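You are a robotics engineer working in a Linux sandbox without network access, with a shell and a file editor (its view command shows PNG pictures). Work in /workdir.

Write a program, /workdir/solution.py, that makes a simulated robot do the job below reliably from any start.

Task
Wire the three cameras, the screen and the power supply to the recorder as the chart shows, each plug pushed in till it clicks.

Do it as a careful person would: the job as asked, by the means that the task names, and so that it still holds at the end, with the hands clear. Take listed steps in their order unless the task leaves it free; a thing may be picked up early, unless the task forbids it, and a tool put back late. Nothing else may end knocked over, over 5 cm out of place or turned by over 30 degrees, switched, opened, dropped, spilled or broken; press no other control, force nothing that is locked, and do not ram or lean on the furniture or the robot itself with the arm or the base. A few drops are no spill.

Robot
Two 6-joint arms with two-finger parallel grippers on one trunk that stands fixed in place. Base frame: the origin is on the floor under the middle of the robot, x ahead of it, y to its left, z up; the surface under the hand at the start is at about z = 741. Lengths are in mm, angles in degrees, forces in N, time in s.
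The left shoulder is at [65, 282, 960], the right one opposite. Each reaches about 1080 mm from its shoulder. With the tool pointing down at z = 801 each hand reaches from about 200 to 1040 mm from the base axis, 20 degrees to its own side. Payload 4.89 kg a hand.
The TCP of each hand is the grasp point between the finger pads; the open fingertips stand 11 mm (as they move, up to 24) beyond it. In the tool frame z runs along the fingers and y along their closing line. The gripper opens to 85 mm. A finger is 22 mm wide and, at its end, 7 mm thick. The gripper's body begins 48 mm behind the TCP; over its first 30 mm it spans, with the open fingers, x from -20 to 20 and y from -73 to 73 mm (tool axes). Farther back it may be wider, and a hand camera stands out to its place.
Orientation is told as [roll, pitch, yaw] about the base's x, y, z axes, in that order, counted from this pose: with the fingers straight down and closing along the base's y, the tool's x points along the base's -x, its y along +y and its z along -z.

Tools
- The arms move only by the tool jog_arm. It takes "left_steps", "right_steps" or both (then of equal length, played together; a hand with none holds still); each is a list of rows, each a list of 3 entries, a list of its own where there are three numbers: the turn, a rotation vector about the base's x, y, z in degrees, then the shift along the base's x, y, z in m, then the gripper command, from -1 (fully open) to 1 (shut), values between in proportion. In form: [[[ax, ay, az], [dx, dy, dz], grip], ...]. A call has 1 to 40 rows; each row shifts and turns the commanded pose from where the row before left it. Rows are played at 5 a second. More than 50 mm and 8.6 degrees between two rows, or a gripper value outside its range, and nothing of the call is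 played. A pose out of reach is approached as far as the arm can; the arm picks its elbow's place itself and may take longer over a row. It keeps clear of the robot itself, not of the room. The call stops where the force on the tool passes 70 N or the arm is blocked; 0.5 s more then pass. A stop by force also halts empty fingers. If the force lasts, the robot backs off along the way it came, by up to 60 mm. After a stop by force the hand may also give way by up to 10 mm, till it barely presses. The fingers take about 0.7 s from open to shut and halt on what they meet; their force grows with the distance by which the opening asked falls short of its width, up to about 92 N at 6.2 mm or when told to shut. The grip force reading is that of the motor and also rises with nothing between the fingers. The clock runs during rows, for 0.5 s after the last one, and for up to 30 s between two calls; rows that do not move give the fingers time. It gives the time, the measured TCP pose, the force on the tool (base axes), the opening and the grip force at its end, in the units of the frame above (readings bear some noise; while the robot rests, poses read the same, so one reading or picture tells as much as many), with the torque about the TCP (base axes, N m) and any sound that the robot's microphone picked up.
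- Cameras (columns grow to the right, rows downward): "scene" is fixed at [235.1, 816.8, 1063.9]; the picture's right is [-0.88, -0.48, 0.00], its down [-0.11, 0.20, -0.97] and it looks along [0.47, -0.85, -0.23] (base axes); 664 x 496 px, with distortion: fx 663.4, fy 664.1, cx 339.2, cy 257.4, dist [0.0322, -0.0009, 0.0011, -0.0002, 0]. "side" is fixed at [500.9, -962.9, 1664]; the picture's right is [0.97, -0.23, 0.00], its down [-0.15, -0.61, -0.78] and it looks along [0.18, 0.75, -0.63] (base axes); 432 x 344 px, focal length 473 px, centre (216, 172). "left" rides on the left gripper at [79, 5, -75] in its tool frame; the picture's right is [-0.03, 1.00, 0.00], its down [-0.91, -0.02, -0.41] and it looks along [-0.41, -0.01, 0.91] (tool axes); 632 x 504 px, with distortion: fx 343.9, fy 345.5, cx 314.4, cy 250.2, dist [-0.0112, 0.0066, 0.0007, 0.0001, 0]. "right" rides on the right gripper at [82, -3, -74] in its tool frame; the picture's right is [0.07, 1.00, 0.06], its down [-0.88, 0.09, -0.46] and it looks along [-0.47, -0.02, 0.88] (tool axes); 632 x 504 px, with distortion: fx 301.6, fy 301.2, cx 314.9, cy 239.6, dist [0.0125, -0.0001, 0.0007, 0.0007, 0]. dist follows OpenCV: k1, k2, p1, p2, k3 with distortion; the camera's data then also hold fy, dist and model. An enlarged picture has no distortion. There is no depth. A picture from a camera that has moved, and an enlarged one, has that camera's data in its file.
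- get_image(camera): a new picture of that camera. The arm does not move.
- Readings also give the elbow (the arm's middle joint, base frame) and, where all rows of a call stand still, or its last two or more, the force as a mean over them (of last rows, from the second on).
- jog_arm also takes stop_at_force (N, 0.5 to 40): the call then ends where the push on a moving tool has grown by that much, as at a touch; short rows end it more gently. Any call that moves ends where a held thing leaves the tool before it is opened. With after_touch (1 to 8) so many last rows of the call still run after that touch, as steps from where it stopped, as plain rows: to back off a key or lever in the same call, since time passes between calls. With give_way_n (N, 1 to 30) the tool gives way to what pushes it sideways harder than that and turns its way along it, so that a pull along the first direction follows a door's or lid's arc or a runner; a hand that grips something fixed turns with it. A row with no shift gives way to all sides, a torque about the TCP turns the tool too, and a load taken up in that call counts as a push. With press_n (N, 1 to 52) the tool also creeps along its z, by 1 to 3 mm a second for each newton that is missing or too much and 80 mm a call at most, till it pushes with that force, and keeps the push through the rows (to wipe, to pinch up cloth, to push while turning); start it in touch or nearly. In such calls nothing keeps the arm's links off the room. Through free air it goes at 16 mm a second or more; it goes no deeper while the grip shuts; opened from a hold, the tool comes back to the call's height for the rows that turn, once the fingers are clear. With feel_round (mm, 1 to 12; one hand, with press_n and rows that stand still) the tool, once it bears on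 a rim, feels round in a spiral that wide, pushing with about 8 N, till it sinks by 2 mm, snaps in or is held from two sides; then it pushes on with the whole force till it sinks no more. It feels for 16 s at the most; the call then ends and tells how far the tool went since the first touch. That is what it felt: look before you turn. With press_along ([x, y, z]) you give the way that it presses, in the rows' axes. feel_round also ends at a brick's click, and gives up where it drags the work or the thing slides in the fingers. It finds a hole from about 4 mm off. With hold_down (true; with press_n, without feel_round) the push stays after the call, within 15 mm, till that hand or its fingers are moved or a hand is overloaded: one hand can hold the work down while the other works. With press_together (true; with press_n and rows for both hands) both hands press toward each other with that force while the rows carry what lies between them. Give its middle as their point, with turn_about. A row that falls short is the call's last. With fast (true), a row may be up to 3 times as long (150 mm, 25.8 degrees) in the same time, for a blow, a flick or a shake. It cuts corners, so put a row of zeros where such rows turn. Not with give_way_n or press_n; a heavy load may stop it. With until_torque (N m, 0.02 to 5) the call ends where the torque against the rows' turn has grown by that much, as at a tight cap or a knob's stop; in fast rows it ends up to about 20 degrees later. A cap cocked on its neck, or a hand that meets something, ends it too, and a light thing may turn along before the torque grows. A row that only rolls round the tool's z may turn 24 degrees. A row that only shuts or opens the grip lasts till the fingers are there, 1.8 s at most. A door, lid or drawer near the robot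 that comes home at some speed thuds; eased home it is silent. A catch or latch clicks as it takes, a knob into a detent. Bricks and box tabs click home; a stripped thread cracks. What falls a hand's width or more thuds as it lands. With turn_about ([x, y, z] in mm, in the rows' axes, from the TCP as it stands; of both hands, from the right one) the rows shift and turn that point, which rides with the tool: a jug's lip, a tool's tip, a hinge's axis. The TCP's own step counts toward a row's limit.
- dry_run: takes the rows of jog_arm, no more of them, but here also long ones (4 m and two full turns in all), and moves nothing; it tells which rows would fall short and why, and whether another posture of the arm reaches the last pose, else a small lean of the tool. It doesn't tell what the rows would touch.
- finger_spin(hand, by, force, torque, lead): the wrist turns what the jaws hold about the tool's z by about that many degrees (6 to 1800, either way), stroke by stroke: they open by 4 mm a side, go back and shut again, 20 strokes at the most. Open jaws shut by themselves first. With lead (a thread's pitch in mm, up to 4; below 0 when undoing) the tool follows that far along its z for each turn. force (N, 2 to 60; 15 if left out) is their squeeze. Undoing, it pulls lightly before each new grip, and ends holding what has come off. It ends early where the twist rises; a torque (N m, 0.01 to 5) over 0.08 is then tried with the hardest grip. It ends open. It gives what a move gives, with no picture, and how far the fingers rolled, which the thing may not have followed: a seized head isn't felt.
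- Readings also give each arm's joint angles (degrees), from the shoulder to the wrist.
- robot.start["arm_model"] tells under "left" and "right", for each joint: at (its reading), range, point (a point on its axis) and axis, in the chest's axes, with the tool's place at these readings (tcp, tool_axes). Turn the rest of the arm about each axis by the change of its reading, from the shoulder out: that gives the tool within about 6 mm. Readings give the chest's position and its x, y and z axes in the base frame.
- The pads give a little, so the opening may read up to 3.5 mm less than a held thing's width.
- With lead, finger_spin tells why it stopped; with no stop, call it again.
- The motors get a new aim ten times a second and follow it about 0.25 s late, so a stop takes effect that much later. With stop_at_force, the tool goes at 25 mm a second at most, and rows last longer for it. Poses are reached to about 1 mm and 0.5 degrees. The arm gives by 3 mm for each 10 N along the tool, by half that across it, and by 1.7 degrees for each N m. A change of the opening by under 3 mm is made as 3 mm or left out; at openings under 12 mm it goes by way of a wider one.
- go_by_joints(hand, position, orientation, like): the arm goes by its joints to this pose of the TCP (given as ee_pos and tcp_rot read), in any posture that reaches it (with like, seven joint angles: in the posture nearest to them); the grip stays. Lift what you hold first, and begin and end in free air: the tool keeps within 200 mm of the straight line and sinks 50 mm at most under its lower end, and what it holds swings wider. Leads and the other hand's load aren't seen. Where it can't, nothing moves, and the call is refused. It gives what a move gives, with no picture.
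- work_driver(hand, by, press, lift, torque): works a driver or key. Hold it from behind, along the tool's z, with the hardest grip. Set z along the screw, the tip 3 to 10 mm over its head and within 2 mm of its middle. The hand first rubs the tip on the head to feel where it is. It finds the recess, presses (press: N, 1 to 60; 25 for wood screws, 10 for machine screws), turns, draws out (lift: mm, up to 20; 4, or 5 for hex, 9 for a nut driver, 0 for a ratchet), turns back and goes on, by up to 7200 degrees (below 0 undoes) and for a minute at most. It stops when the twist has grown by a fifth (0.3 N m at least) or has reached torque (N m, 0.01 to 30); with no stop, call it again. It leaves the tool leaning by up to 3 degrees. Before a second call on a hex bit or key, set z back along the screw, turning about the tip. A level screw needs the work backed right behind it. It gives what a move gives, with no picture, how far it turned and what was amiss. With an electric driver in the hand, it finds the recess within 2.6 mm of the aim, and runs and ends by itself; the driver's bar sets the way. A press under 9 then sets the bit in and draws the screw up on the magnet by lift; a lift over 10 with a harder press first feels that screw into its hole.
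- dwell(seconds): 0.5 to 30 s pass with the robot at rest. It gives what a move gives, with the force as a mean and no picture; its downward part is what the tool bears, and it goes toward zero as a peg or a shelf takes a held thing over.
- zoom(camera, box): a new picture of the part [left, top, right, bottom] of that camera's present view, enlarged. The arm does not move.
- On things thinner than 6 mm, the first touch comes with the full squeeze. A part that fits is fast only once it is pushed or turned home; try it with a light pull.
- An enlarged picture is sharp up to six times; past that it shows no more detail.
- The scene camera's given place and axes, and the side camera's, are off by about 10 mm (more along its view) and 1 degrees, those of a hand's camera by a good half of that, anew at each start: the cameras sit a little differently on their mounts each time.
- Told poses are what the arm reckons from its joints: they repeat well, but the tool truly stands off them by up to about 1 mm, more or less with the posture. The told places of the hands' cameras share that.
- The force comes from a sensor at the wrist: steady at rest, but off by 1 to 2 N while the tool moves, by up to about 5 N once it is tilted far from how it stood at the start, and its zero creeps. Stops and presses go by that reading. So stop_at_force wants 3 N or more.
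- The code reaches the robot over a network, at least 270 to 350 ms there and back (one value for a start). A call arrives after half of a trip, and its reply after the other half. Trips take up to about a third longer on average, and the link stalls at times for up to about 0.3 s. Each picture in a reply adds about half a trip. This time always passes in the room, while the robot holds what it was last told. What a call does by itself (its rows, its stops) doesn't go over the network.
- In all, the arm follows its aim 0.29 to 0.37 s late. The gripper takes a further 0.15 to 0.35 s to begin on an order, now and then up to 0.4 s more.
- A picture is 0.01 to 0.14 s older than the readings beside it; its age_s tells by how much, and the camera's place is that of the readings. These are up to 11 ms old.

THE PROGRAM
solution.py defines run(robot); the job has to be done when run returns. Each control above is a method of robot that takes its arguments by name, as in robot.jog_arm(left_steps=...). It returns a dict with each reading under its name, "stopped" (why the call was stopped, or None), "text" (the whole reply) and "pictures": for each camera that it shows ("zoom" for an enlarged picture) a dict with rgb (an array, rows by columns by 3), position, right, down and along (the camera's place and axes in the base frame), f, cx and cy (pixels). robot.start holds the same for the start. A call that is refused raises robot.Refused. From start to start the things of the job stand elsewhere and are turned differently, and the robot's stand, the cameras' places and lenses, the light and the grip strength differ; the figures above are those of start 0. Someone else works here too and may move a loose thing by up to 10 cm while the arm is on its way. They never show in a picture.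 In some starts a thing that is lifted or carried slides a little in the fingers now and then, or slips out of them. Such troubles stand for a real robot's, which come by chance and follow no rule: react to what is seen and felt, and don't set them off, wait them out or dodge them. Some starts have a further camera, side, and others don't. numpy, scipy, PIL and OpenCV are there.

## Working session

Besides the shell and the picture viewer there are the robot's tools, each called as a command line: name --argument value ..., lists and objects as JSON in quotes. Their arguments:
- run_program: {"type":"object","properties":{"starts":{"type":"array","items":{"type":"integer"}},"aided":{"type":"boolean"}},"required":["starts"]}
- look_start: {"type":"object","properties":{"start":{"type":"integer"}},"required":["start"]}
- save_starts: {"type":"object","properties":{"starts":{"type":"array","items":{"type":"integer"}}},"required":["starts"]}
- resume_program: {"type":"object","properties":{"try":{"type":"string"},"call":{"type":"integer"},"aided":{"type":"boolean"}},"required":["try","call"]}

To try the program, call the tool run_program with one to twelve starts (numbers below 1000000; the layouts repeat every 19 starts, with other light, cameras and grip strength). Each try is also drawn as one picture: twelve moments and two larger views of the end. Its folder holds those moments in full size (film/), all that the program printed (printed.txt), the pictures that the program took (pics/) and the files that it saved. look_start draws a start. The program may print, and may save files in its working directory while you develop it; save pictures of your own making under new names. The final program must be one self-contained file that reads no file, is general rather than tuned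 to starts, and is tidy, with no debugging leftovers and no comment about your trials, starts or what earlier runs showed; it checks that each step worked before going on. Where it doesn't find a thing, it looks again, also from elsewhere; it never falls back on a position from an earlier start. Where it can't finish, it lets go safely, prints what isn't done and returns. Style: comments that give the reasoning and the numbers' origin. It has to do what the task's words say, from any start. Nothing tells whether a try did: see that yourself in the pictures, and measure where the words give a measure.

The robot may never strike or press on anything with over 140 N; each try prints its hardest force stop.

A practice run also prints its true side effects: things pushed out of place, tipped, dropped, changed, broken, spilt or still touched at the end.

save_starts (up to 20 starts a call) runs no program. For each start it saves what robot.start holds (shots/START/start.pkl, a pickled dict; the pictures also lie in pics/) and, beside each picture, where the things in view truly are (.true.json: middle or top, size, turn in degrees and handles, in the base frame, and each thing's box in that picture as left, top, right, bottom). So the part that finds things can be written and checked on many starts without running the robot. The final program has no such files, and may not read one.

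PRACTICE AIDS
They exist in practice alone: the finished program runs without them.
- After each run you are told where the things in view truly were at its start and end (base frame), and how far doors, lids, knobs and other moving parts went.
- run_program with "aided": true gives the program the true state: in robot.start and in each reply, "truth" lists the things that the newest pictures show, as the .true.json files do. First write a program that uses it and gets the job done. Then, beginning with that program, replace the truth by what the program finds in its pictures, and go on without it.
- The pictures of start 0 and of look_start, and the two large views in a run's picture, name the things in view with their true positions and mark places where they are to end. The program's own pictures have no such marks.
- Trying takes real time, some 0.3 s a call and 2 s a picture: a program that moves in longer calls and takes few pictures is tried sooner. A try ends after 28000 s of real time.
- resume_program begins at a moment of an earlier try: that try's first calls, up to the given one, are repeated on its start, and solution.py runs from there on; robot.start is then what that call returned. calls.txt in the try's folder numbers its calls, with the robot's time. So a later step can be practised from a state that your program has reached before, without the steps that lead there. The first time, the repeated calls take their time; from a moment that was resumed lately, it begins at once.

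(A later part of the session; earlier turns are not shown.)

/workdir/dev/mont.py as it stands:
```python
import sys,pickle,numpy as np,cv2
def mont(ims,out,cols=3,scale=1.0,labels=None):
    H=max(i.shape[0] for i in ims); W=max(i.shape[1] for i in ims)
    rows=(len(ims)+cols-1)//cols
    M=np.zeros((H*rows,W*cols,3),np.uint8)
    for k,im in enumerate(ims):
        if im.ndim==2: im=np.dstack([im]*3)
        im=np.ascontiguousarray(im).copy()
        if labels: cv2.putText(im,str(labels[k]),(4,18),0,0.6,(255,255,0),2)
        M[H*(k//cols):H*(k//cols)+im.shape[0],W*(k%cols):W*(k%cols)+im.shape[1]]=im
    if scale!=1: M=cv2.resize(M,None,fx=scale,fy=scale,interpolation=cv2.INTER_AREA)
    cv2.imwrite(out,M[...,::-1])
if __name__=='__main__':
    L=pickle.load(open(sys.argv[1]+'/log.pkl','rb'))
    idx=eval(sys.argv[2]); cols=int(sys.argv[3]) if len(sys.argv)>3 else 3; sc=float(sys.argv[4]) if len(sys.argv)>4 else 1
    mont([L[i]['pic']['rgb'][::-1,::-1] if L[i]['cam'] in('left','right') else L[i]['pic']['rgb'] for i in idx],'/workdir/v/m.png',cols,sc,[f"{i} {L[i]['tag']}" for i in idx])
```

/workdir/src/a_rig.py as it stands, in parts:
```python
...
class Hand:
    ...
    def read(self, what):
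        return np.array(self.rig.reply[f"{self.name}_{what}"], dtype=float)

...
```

```bash
cd /workdir; cat runs/006*/notes.txt | cut -c1-400
```

```text
[3] lines [(118.0, ([946.,  45., 741.]), -0.4)]
[9] scan 200 {}
[12] lines []
[15] lines [(258.0, ([745., -58., 741.]), -5.6), (242.0, ([753., -54., 741.]), -5.8)]
[17] word [(0.122, 'TILL'), (0.125, '2'), (0.137, '3')]
[17] word [(0.011, 'VIDEO'), (0.108, 'SCREEN')]
[18] word [(0.022, '12 V'), (0.167, 'POWER')]
[19] word [(0.012, 'SCREEN'), (0.111, 'VIDEO')]
[20] word [(0.009, 'POWER'), (0.159, '12 V')]
[21] scan 200 {'VIDEO': ([746., -42., 780.]), '12 V': ([751.,   5., 780.]), 'SCREEN': ([762., 116., 781.]), 'POWER': ([775., 251., 781.])}
[23] word [(0.014, 'STOCK'), (0.085, 'DOOR'), (0.109, 'TILL')]
[24] word [(0.004, 'TILL'), (0.112, 'STOCK'), (0.153, 'DOOR')]
[25] word [(0.009, 'DOOR'), (0.078, 'STOCK'), (0.152, 'TILL')]
[25] word [(0.011, '4'), (0.143, '3'), (0.189, 'STOCK')]
[26] word [(0.011, '4'), (0.142, '3'), (0.188, 'STOCK')]
[26] word [(0.122, '2'), (0.125, 'TILL'), (0.142, '3')]
[26] word [(0.015, '3'), (0.122, '1'), (0.129, '2')]
[26] word [(0.02, '2'), (0.124, '3'), (0.205, 'TILL')]
[27] word [(0.124, '2'), (0.128, 'TILL'), (0.142, '3')]
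[27] word [(0.011, 'VIDEO'), (0.106, 'SCREEN')]
[27] word [(0.025, '12 V'), (0.166, 'POWER')]
[27] scan -200 {'VIDEO': ([746., -42., 780.]), '12 V': ([751.,   5., 780.]), 'SCREEN': ([762., 116., 781.]), 'POWER': ([775., 251., 781.]), 'STOCK': ([ 705., -458.,  783.]), 'TILL': ([ 713., -374.,  783.]), 'DOOR': ([ 722., -290.,  784.]), '4': ([ 730., -209.,  784.]), '3': ([ 733., -175.,  784.]), '2': ([ 737., -140.,  784.])}
[29] word [(0.012, 'SCREEN'), (0.112, 'VIDEO')]
[30] word [(0.009, 'POWER'), (0.158, '12 V')]
[33] scan 380 {'VIDEO': ([746., -42., 780.]), '12 V': ([751.,   5., 780.]), 'SCREEN': ([762., 116., 781.]), 'POWER': ([775., 251., 781.]), 'STOCK': ([ 705., -458.,  783.]), 'TILL': ([ 713., -374.,  783.]), 'DOOR': ([ 722., -290.,  784.]), '4': ([ 730., -209.,  784.]), '3': ([ 733., -175.,  784.]), '2': ([ 737., -140.,  784.])}
[37] word [(0.014, 'STOCK'), (0.086, 'DOOR'), (0.108, 'TILL')]
[38] word [(0.009, 'DOOR'), (0.077, 'STOCK'), (0.152, 'TILL')]
[38] word [(0.005, 'TILL'), (0.11, 'STOCK'), (0.15, 'DOOR')]
[39] word [(0.01, 'DOOR'), (0.078, 'STOCK'), (0.155, 'TILL')]
[39] word [(0.01, '4'), (0.144, '3'), (0.19, 'STOCK')]
[39] scan -380 {'VIDEO': ([746., -42., 780.]), '12 V': ([751.,   5., 780.]), 'SCREEN': ([762., 116., 781.]), 'POWER': ([775., 251., 781.]), 'STOCK': ([ 705., -458.,  783.]), 'TILL': ([ 713., -374.,  783.]), 'DOOR': ([ 722., -290.,  784.]), '4': ([ 730., -209.,  784.]), '3': ([ 733., -175.,  784.]), '2': ([ 737., -140.,  784.])}
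[41] word [(0.012, 'DOOR'), (0.074, 'STOCK'), (0.148, 'TILL')]
[41] word [(0.011, '4'), (0.147, '3'), (0.186, 'STOCK')]
[42] word [(0.122, '2'), (0.128, 'TILL'), (0.143, '3')]
[42] word [(0.011, '4'), (0.145, '3'), (0.185, 'STOCK')]
[42] word [(0.025, '2'), (0.123, '3'), (0.201, 'TILL')]
[42] word [(0.016, '3'), (0.119, '1'), (0.137, '2')]
[43] word [(0.124, '2'), (0.127, 'TILL'), (0.139, '3')]
[43] word [(0.013, 'VIDEO'), (0.108, 'SCREEN')]
[43] word [(0.024, '12 V'), (0.166, 'POWER')]
[44] word [(0.026, '12 V'), (0.167, 'POWER')]
[45] word [(0.014, 'SCREEN'), (0.105, 'VIDEO')]
[45] scan 0 {'VIDEO': ([746., -42., 780.]), '12 V': ([751.,   5., 780.]), 'SCREEN': ([762., 116., 781.]), 'POWER': ([775., 251., 781.]), 'STOCK': ([ 705., -458.,  783.]), 'TILL': ([ 713., -374.,  783.]), 'DOOR': ([ 722., -290.,  784.]), '4': ([ 730., -209.,  784.]), '3': ([ 733., -175.,  784.]), '2': ([ 737., -140.,  784.])}
[47] word [(0.122, 'TILL'), (0.123, '2'), (0.142, '3')]
[47] word [(0.007, 'VIDEO'), (0.103, 'SCREEN')]
[47] word [(0.025, '12 V'), (0.168, 'POWER')]
[48] word [(0.025, '12 V'), (0.169, 'POWER')]
[49] word [(0.012, 'SCREEN'), (0.11, 'VIDEO')]
[50] word [(0.009, 'POWER'), (0.16, '12 V')]
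[51] scan 200 {'VIDEO': ([754., -48., 774.]), '12 V': ([759.,  -0., 774.]), 'SCREEN': ([770., 114., 774.]), 'POWER': ([785., 254., 774.])}
[53] word [(0.014, 'STOCK'), (0.084, 'DOOR'), (0.11, 'TILL')]
[54] word [(0.005, 'TILL'), (0.112, 'STOCK'), (0.151, 'DOOR')]
[54] word [(0.012, 'DOOR'), (0.084, 'STOCK'), (0.152, 'TILL')]
[55] word [(0.01, '4'), (0.144, '3'), (0.183, 'STOCK')]
[55] word [(0.008, 'DOOR'), (0.078, 'STOCK'), (0.153, 'TILL')]
[56] word [(0.125, 'TILL'), (0.126, '2'), (0.133, '3')]
[56] word [(0.022, '2'), (0.12, '3'), (0.197, '1')]
[56] word [(0.014, '3'), (0.124, '1'), (0.134, '2')]
[56] word [(0.011, '4'), (0.145, '3'), (0.183, 'STOCK')]
[57] word [(0.125, '2'), (0.127, 'TILL'), (0.136, '3')]
[57] word [(0.01, 'VIDEO'), (0.107, 'SCREEN')]
[57] word [(0.024, '12 V'), (0.165, 'POWER')]
[57] scan -200 {'VIDEO': ([754., -48., 774.]), '12 V': ([759.,  -0., 774.]), 'SCREEN': ([770., 114., 774.]), 'POWER': ([785., 254., 774.]), 'STOCK': ([ 711., -464.,  778.]), 'TILL': ([ 720., -378.,  778.]), 'DOOR': ([ 729., -293.,  778.]), '4': ([ 737., -209.,  778.]), '2': ([ 745., -138.,  779.]), '3': ([ 741., -173.,  778.])}
[59] word [(0.01, 'SCREEN'), (0.107, 'VIDEO')]
[60] word [(0.008, 'POWER'), (0.157, '12 V')]
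[63] scan 380 {'VIDEO': ([754., -48., 774.]), '12 V': ([759.,  -0., 774.]), 'SCREEN': ([770., 114., 774.]), 'POWER': ([785., 254., 774.]), 'STOCK': ([ 711., -464.,  778.]), 'TILL': ([ 720., -378.,  778.]), 'DOOR': ([ 729., -293.,  778.]), '4': ([ 737., -209.,  778.]), '2': ([ 745., -138.,  779.]), '3': ([ 741., -173.,  778.])}
[67] word [(0.014, 'STOCK'), (0.085, 'DOOR'), (0.109, 'TILL')]
[68] word [(0.009, 'DOOR'), (0.078, 'STOCK'), (0.154, 'TILL')]
[68] word [(0.005, 'TILL'), (0.112, 'STOCK'), (0.153, 'DOOR')]
[69] word [(0.01, '4'), (0.139, '3'), (0.193, 'STOCK')]
[69] word [(0.009, 'DOOR'), (0.077, 'STOCK'), (0.155, 'TILL')]
[69] scan -380 {'VIDEO': ([754., -48., 774.]), '12 V': ([759.,  -0., 774.]), 'SCREEN': ([770., 114., 774.]), 'POWER': ([785., 254., 774.]), 'STOCK': ([ 711., -464.,  778.]), 'TILL': ([ 720., -378.,  778.]), 'DOOR': ([ 729., -293.,  778.]), '4': ([ 737., -209.,  778.]), '2': ([ 745., -138.,  779.]), '3': ([ 741., -173.,  778.])}
[71] word [(0.011, 'DOOR'), (0.078, 'STOCK'), (0.15, 'TILL')]
[71] word [(0.011, '4'), (0.143, '3'), (0.19, 'STOCK')]
[72] word [(0.123, '2'), (0.128, 'TILL'), (0.14, '3')]
[72] word [(0.022, '2'), (0.127, '3'), (0.204, '1')]
[72] word [(0.015, '3'), (0.123, '1'), (0.128, '2')]
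[73] word [(0.121, '2'), (0.127, 'TILL'), (0.14, '3')]
[73] word [(0.01, 'VIDEO'), (0.109, 'SCREEN')]
[73] word [(0.026, '12 V'), (0.168, 'POWER')]
[74] word [(0.024, '12 V'), (0.169, 'POWER')]
[75] word [(0.015, 'SCREEN'), (0.107, 'VIDEO')]
[75] scan 0 {'VIDEO': ([754., -48., 774.]), '12 V': ([759.,  -0., 774.]), 'SCREEN': ([770., 114., 774.]), 'POWER': ([785., 254., 774.]), 'STOCK': ([ 711., -464.,  778.]), 'TILL': ([ 720., -378.,  778.]), 'DOOR': ([ 729., -293.,  778.]), '4': ([ 737., -209.,  778.]), '2': ([ 745., -138.,  779.]), '3': ([ 741., -173.,  778.])}
[3] lines [(324.0, ([905.,  74., 741.]), -3.8), (222.0, ([899.,  45., 741.]), -2.7)]
[5] word [(0.007, 'VIDEO'), (0.102, 'SCREEN')]
[5] word [(0.022, '12 V'), (0.165, 'POWER')]
[6] word [(0.022, '12 V'), (0.165, 'POWER')]
[7] word [(0.012, 'SCREEN'), (0.108, 'VIDEO')]
[8] word [(0.009, 'POWER'), (0.159, '12 V')]
[9] scan 200 {'VIDEO': ([905.,  69., 775.]), '12 V': ([908., 118., 775.]), 'SCREEN': ([916., 234., 775.]), 'POWER': ([926., 378., 776.])}
[11] word [(0.029, 'STOCK'), (0.094, 'DOOR'), (0.124, 'TILL')]
[12] word [(0.01, 'TILL'), (0.107, 'STOCK'), (0.141, 'DOOR')]
[12] word [(0.012, 'DOOR'), (0.078, 'STOCK'), (0.161, 'TILL')]
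[13] word [(0.012, 'DOOR'), (0.078, 'STOCK'), (0.161, 'TILL')]
[13] word [(0.014, '4'), (0.134, '3'), (0.183, 'STOCK')]
[14] word [(0.018, '2'), (0.123, '3'), (0.201, 'TILL')]
[14] word [(0.122, 'TILL'), (0.129, '2'), (0.137, '3')]
[14] word [(0.015, '3'), (0.126, '1'), (0.129, '2')]
[15] word [(0.013, 'VIDEO'), (0.104, 'SCREEN')]
[15] word [(0.024, '12 V'), (0.167, 'POWER')]
[15] scan -200 {'VIDEO': ([905.,  69., 775.]), '12 V': ([908., 118., 775.]), 'SCREEN': ([916., 234., 775.]), 'POWER': ([926., 378., 776.]), 'STOCK': ([ 878., -342.,  781.]), 'TILL': ([ 883., -259.,  780.]), 'DOOR': ([ 889., -176.,  778.]), '4': ([894., -95., 777.]), '2': ([899., -25., 776.]), '3': ([896., -60., 776.])}
[17] word [(0.012, 'SCREEN'), (0.107, 'VIDEO')]
[18] word [(0.009, 'POWER'), (0.159, '12 V')]
[21] scan 380 {'VIDEO': ([905.,  69., 775.]), '12 V': ([908., 118., 775.]), 'SCREEN': ([916., 234., 775.]), 'POWER': ([926., 378., 776.]), 'STOCK': ([ 878., -342.,  781.]), 'TILL': ([ 883., -259.,  780.]), 'DOOR': ([ 889., -176.,  778.]), '4': ([894., -95., 777.]), '2': ([899., -25., 776.]), '3': ([896., -60., 776.])}
[25] word [(0.03, 'STOCK'), (0.091, 'DOOR'), (0.13, 'TILL')]
[25] word [(0.011, 'TILL'), (0.106, 'STOCK'), (0.143, 'DOOR')]
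[26] word [(0.012, 'DOOR'), (0.076, 'STOCK'), (0.157, 'TILL')]
[26] word [(0.011, 'TILL'), (0.107, 'STOCK'), (0.143, 'DOOR')]
[27] word [(0.013, '3'), (0.123, '1'), (0.124, '2')]
[27] word [(0.014, '4'), (0.132, '3'), (0.182, 'STOCK')]
[27] scan -380 {'VIDEO': ([905.,  69., 775.]), '12 V': ([908., 118., 775.]), 'SCREEN': ([916., 234., 775.]), 'POWER': ([926., 378., 776.]), 'STOCK': ([ 878., -342.,  781.]), 'TILL': ([ 883., -259.,  780.]), 'DOOR': ([ 889., -176.,  778.]), '4': ([894., -95., 777.]), '2': ([899., -25., 776.]), '3': ([896., -60., 776.])}
[29] word [(0.012, 'DOOR'), (0.077, 'STOCK'), (0.157, 'TILL')]
[29] word [(0.011, '4'), (0.14, '3'), (0.191, 'STOCK')]
[30] word [(0.121, 'TILL'), (0.129, '2'), (0.136, '3')]
[30] word [(0.018, '2'), (0.126, '3'), (0.206, '1')]
[30] word [(0.015, '3'), (0.118, '1'), (0.127, '2')]
[31] word [(0.013, 'VIDEO'), (0.107, 'SCREEN')]
[31] word [(0.026, '12 V'), (0.17, 'POWER')]
[32] word [(0.035, 'SCREEN'), (0.113, 'VIDEO')]
[33] word [(0.034, 'SCREEN'), (0.114, 'VIDEO')]
[33] scan 0 {'VIDEO': ([905.,  69., 775.]), '12 V': ([908., 118., 775.]), 'SCREEN': ([916., 234., 775.]), 'POWER': ([926., 378., 776.]), 'STOCK': ([ 878., -342.,  781.]), 'TILL': ([ 883., -259.,  780.]), 'DOOR': ([ 889., -176.,  778.]), '4': ([894., -95., 777.]), '2': ([899., -25., 776.]), '3': ([896., -60., 776.])}
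[35] word [(0.12, 'TILL'), (0.126, '2'), (0.13, '3')]
[35] word [(0.015, 'VIDEO'), (0.107, 'SCREEN')]
[36] word [(0.023, '12 V'), (0.162, 'POWER')]
[37] word [(0.029, 'SCREEN'), (0.11, 'VIDEO')]
[38] word [(0.02, 'POWER'), (0.154, '12 V')]
[39] scan 200 {'VIDEO': ([900.,  74., 779.]), '12 V': ([902., 122., 780.]), 'SCREEN': ([908., 236., 782.]), 'POWER': ([914., 374., 785.])}
[41] word [(0.014, 'STOCK'), (0.086, 'DOOR'), (0.112, 'TILL')]
[42] word [(0.003, 'TILL'), (0.115, 'STOCK'), (0.156, 'DOOR')]
[43] word [(0.009, 'DOOR'), (0.079, 'STOCK'), (0.153, 'TILL')]
[44] word [(0.016, '2'), (0.127, '3'), (0.206, '1')]
[44] word [(0.013, '4'), (0.134, '3'), (0.182, 'STOCK')]
[44] word [(0.015, '3'), (0.122, '2'), (0.126, '1')]
[45] word [(0.119, 'TILL'), (0.128, '2'), (0.136, '3')]
[45] word [(0.009, 'VIDEO'), (0.102, 'SCREEN')]
[45] scan -200 {'VIDEO': ([900.,  74., 779.]), '12 V': ([902., 122., 780.]), 'SCREEN': ([908., 236., 782.]), 'POWER': ([914., 374., 785.]), 'STOCK': ([ 880., -344.,  779.]), 'TILL': ([ 884., -260.,  779.]), 'DOOR': ([ 888., -176.,  779.]), '2': ([895., -27., 778.]), '4': ([892., -96., 778.]), '3': ([894., -61., 778.])}
[47] word [(0.029, 'SCREEN'), (0.111, 'VIDEO')]
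[47] word [(0.108, 'POWER'), (0.135, '12 V')]
[48] word [(0.02, 'POWER'), (0.158, '12 V')]
[49] word [(0.019, 'POWER'), (0.158, '12 V')]
[51] scan 380 {'VIDEO': ([900.,  74., 779.]), '12 V': ([902., 122., 780.]), 'SCREEN': ([908., 236., 782.]), 'POWER': ([914., 374., 785.]), 'STOCK': ([ 880., -344.,  779.]), 'TILL': ([ 884., -260.,  779.]), 'DOOR': ([ 888., -176.,  779.]), '2': ([895., -27., 778.]), '4': ([892., -96., 778.]), '3': ([894., -61., 778.])}
[55] word [(0.014, 'STOCK'), (0.085, 'DOOR'), (0.11, 'TILL')]
[56] word [(0.008, 'DOOR'), (0.078, 'STOCK'), (0.15, 'TILL')]
[56] word [(0.003, 'TILL'), (0.116, 'STOCK'), (0.157, 'DOOR')]
[57] word [(0.009, 'DOOR'), (0.078, 'STOCK'), (0.15, 'TILL')]
[57] word [(0.013, '4'), (0.134, '3'), (0.186, 'STOCK')]
[57] scan -380 {'VIDEO': ([900.,  74., 779.]), '12 V': ([902., 122., 780.]), 'SCREEN': ([908., 236., 782.]), 'POWER': ([914., 374., 785.]), 'STOCK': ([ 880., -344.,  779.]), 'TILL': ([ 884., -260.,  779.]), 'DOOR': ([ 888., -176.,  779.]), '2': ([895., -27., 778.]), '4': ([892., -96., 778.]), '3': ([894., -61., 778.])}
[59] word [(0.009, 'DOOR'), (0.078, 'STOCK'), (0.15, 'TILL')]
[60] word [(0.016, '3'), (0.121, '1'), (0.121, '2')]
[60] word [(0.012, '4'), (0.138, '3'), (0.182, 'STOCK')]
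[60] word [(0.02, '2'), (0.119, '3'), (0.195, '1')]
[61] word [(0.115, 'TILL'), (0.129, '2'), (0.132, '3')]
[61] word [(0.006, 'VIDEO'), (0.104, 'SCREEN')]
[62] word [(0.022, '12 V'), (0.168, 'POWER')]
[63] word [(0.012, 'SCREEN'), (0.108, 'VIDEO')]
[63] scan 0 {'VIDEO': ([900.,  74., 779.]), '12 V': ([902., 122., 780.]), 'SCREEN': ([908., 236., 782.]), 'POWER': ([914., 374., 785.]), 'STOCK': ([ 880., -344.,  779.]), 'TILL': ([ 884., -260.,  779.]), 'DOOR': ([ 888., -176.,  779.]), '2': ([895., -27., 778.]), '4': ([892., -96., 778.]), '3': ([894., -61., 778.])}
[66] lines [(118.0, ([1093.,    2.,  741.]), 0.4), (116.0, ([904.,  79., 741.]), -3.9), (108.0, ([1074.,  318.,  741.]), -1.3), (100.0, ([901.,  59., 741.]), -2.6)]
[68] word [(0.009, 'VIDEO'), (0.105, 'SCREEN')]
[68] word [(0.022, '12 V'), (0.166, 'POWER')]
[69] word [(0.024, '12 V'), (0.165, 'POWER')]
[70] word [(0.011, 'SCREEN'), (0.108, 'VIDEO')]
[71] word [(0.009, 'POWER'), (0.158, '12 V')]
[72] scan 200 {'VIDEO': ([903.,  71., 776.]), '12 V': ([906., 119., 776.]), 'SCREEN': ([914., 235., 777.]), 'POWER': ([924., 377., 777.])}
[74] word [(0.026, 'STOCK'), (0.09, 'DOOR'), (0.126, 'TILL')]
[75] word [(0.01, 'TILL'), (0.106, 'STOCK'), (0.142, 'DOOR')]
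[75] word [(0.011, 'DOOR'), (0.079, 'STOCK'), (0.161, 'TILL')]
[76] word [(0.01, 'DOOR'), (0.079, 'STOCK'), (0.161, 'TILL')]
[76] word [(0.014, '4'), (0.134, '3'), (0.183, 'STOCK')]
[77] word [(0.121, 'TILL'), (0.127, '2'), (0.14, '3')]
[77] word [(0.017, '2'), (0.126, '3'), (0.205, '1')]
[77] word [(0.016, '3'), (0.121, '1'), (0.126, '2')]
[78] word [(0.01, 'VIDEO'), (0.104, 'SCREEN')]
[78] word [(0.025, '12 V'), (0.169, 'POWER')]
[78] scan -200 {'VIDEO': ([903.,  71., 776.]), '12 V': ([906., 119., 776.]), 'SCREEN': ([914., 235., 777.]), 'POWER': ([924., 377., 777.]), 'STOCK': ([ 875., -340.,  782.]), 'TILL': ([ 881., -258.,  781.]), 'DOOR': ([ 886., -175.,  780.]), '4': ([892., -95., 778.]), '2': ([896., -26., 777.]), '3': ([894., -61., 778.])}
[80] word [(0.013, 'SCREEN'), (0.107, 'VIDEO')]
[81] word [(0.01, 'POWER'), (0.157, '12 V')]
[84] scan 380 {'VIDEO': ([903.,  71., 776.]), '12 V': ([906., 119., 776.]), 'SCREEN': ([914., 235., 777.]), 'POWER': ([924., 377., 777.]), 'STOCK': ([ 875., -340.,  782.]), 'TILL': ([ 881., -258.,  781.]), 'DOOR': ([ 886., -175.,  780.]), '4': ([892., -95., 778.]), '2': ([896., -26., 777.]), '3': ([894., -61., 778.])}
[87] word [(0.026, 'STOCK'), (0.091, 'DOOR'), (0.124, 'TILL')]
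[88] word [(0.025, 'STOCK'), (0.092, 'DOOR'), (0.124, 'TILL')]
[88] word [(0.009, 'TILL'), (0.107, 'STOCK'), (0.144, 'DOOR')]
[89] word [(0.01, 'DOOR'), (0.078, 'STOCK'), (0.158, 'TILL')]
[90] word [(0.015, '3'), (0.12, '1'), (0.122, '2')]
[90] word [(0.013, '4'), (0.137, '3'), (0.187, 'STOCK')]
[90] scan -380 {'VIDEO': ([903.,  71., 776.]), '12 V': ([906., 119., 776.]), 'SCREEN': ([914., 235., 777.]), 'POWER': ([924., 377., 777.]), 'STOCK': ([ 875., -340.,  782.]), 'TILL': ([ 881., -258.,  781.]), 'DOOR': ([ 886., -175.,  780.]), '4': ([892., -95., 778.]), '2': ([896., -26., 777.]), '3': ([894., -61., 778.])}
[92] word [(0.01, 'DOOR'), (0.077, 'STOCK'), (0.158, 'TILL')]
[92] word [(0.011, '4'), (0.14, '3'), (0.19, 'STOCK')]
[93] word [(0.122, 'TILL'), (0.127, '2'), (0.138, '3')]
[93] word [(0.015, '3'), (0.117, '1'), (0.123, '2')]
[93] word [(0.024, '2'), (0.119, '3'), (0.199, '1')]
[94] word [(0.011, 'VIDEO'), (0.104, 'SCREEN')]
[94] word [(0.024, '12 V'), (0.167, 'POWER')]
[95] word [(0.031, 'SCREEN'), (0.114, 'VIDEO')]
[96] word [(0.031, 'SCREEN'), (0.115, 'VIDEO')]
[96] scan 0 {'VIDEO': ([903.,  71., 776.]), '12 V': ([906., 119., 776.]), 'SCREEN': ([914., 235., 777.]), 'POWER': ([924., 377., 777.]), 'STOCK': ([ 875., -340.,  782.]), 'TILL': ([ 881., -258.,  781.]), 'DOOR': ([ 886., -175.,  780.]), '4': ([892., -95., 778.]), '2': ([896., -26., 777.]), '3': ([894., -61., 778.])}
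[98] word [(0.115, 'TILL'), (0.128, '2'), (0.136, '3')]
[98] word [(0.019, 'VIDEO'), (0.109, 'SCREEN')]
[99] word [(0.025, '12 V'), (0.161, 'POWER')]
[100] word [(0.035, 'SCREEN'), (0.113, 'VIDEO')]
[101] word [(0.023, 'POWER'), (0.155, '12 V')]
[102] scan 200 {'VIDEO': ([901.,  73., 778.]), '12 V': ([903., 121., 780.]), 'SCREEN': ([909., 236., 782.]), 'POWER': ([915., 374., 785.])}
[104] word [(0.014, 'STOCK'), (0.087, 'DOOR'), (0.109, 'TILL')]
[105] word [(0.005, 'TILL'), (0.112, 'STOCK'), (0.154, 'DOOR')]
[106] word [(0.009, 'DOOR'), (0.078, 'STOCK'), (0.152, 'TILL')]
[106] word [(0.013, '4'), (0.142, '3'), (0.182, 'STOCK')]
[107] word [(0.016, '3'), (0.118, '2'), (0.123, '1')]
[107] word [(0.014, '4'), (0.135, '3'), (0.182, 'STOCK')]
[107] word [(0.017, '2'), (0.121, '3'), (0.197, '1')]
[107] word [(0.121, 'TILL'), (0.127, '2'), (0.138, '3')]
[108] word [(0.122, 'TILL'), (0.126, '2'), (0.14, '3')]
[108] word [(0.008, 'VIDEO'), (0.104, 'SCREEN')]
[108] word [(0.024, '12 V'), (0.17, 'POWER')]
[108] scan -200 {'VIDEO': ([901.,  73., 778.]), '12 V': ([903., 121., 780.]), 'SCREEN': ([909., 236., 782.]), 'POWER': ([915., 374., 785.]), 'STOCK': ([ 882., -346.,  777.]), 'TILL': ([ 886., -261.,  777.]), 'DOOR': ([ 890., -177.,  777.]), '4': ([894., -95., 778.]), '3': ([895., -61., 778.]), '2': ([897., -26., 778.])}
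[110] word [(0.035, 'SCREEN'), (0.113, 'VIDEO')]
[111] word [(0.024, 'POWER'), (0.155, '12 V')]
[114] scan 380 {'VIDEO': ([901.,  73., 778.]), '12 V': ([903., 121., 780.]), 'SCREEN': ([909., 236., 782.]), 'POWER': ([915., 374., 785.]), 'STOCK': ([ 882., -346.,  777.]), 'TILL': ([ 886., -261.,  777.]), 'DOOR': ([ 890., -177.,  777.]), '4': ([894., -95., 778.]), '3': ([895., -61., 778.]), '2': ([897., -26., 778.])}
[118] word [(0.014, 'STOCK'), (0.086, 'DOOR'), (0.111, 'TILL')]
[118] word [(0.003, 'TILL'), (0.113, 'STOCK'), (0.151, 'DOOR')]
[119] word [(0.009, 'DOOR'), (0.079, 'STOCK'), (0.154, 'TILL')]
[119] word [(0.005, 'TILL'), (0.112, 'STOCK'), (0.151, 'DOOR')]
[120] word [(0.013, '4'), (0.138, '3'), (0.181, 'STOCK')]
[120] scan -380 {'VIDEO': ([901.,  73., 778.]), '12 V': ([903., 121., 780.]), 'SCREEN': ([909., 236., 782.]), 'POWER': ([915., 374., 785.]), 'STOCK': ([ 882., -346.,  777.]), 'TILL': ([ 886., -261.,  777.]), 'DOOR': ([ 890., -177.,  777.]), '4': ([894., -95., 778.]), '3': ([895., -61., 778.]), '2': ([897., -26., 778.])}
[122] word [(0.009, 'DOOR'), (0.077, 'STOCK'), (0.151, 'TILL')]
[122] word [(0.011, '4'), (0.141, '3'), (0.185, 'STOCK')]
[123] word [(0.014, '3'), (0.124, '1'), (0.129, '2')]
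[123] word [(0.01, '4'), (0.139, '3'), (0.185, 'STOCK')]
[123] word [(0.02, '2'), (0.123, '3'), (0.197, 'TILL')]
[123] word [(0.122, 'TILL'), (0.126, '2'), (0.139, '3')]
[124] word [(0.122, 'TILL'), (0.126, '2'), (0.139, '3')]
[124] word [(0.007, 'VIDEO'), (0.104, 'SCREEN')]
[124] word [(0.024, '12 V'), (0.169, 'POWER')]
[125] word [(0.024, '12 V'), (0.169, 'POWER')]
[126] word [(0.012, 'SCREEN'), (0.108, 'VIDEO')]
[126] scan 0 {'VIDEO': ([901.,  73., 778.]), '12 V': ([903., 121., 780.]), 'SCREEN': ([909., 236., 782.]), 'POWER': ([915., 374., 785.]), 'STOCK': ([ 882., -346.,  777.]), 'TILL': ([ 886., -261.,  777.]), 'DOOR': ([ 890., -177.,  777.]), '4': ([894., -95., 778.]), '3': ([895., -61., 778.]), '2': ([897., -26., 778.])}
[129] lines []
```

```bash
cd /workdir; cat > dev/rec.py <<'EOF'
import sys,pickle,glob,os; sys.path.insert(0,'/workdir/dev')
from mont import mont
import numpy as np, cv2
np.set_printoptions(precision=2, suppress=True, linewidth=200, legacy='1.25')
QUIET=[True]
def NOTE(*a,level=1):
    if not QUIET[0]: print(*a)
def KEEP(*a,**k): pass
exec(''.join(open(f).read() for f in sorted(glob.glob('/workdir/src/*.py'))))
def load(d): return pickle.load(open(glob.glob(f'/workdir/runs/{d}')[0]+'/rec.pkl','rb'))
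def pic(entry):
    p=dict(list(entry[2]['pictures'].values())[0]); p['rgb']=cv2.imdecode(p['rgb'],1); return p
def up(p): return (p['rgb'] if isinstance(p,dict) else p)[::-1,::-1]
def u8(a): return np.clip(a,0,255).astype(np.uint8)
EOF
python3 - <<'EOF'
exec(open('/workdir/dev/rec.py').read())
st,L,K=load('006_start14'); ims=[up(pic(L[i])) for i in (1,2,10)]
st,L,K=load('006_start15'); ims+=[up(pic(L[i])) for i in (64,127,128)]
mont(ims,'/workdir/v/m.png',3,.8)
print([(L[i][1]['box'],pic(L[i])['rgb'].shape,L[i][2]['text'][:5]) for i in (4,5,6)])
EOF
```

```text
[([58, 184, 226, 248], (504, 632, 3), '3.73 '), ([156, 178, 318, 242], (504, 632, 3), '3.89 '), ([256, 172, 420, 236], (504, 632, 3), '3.85 ')]
```

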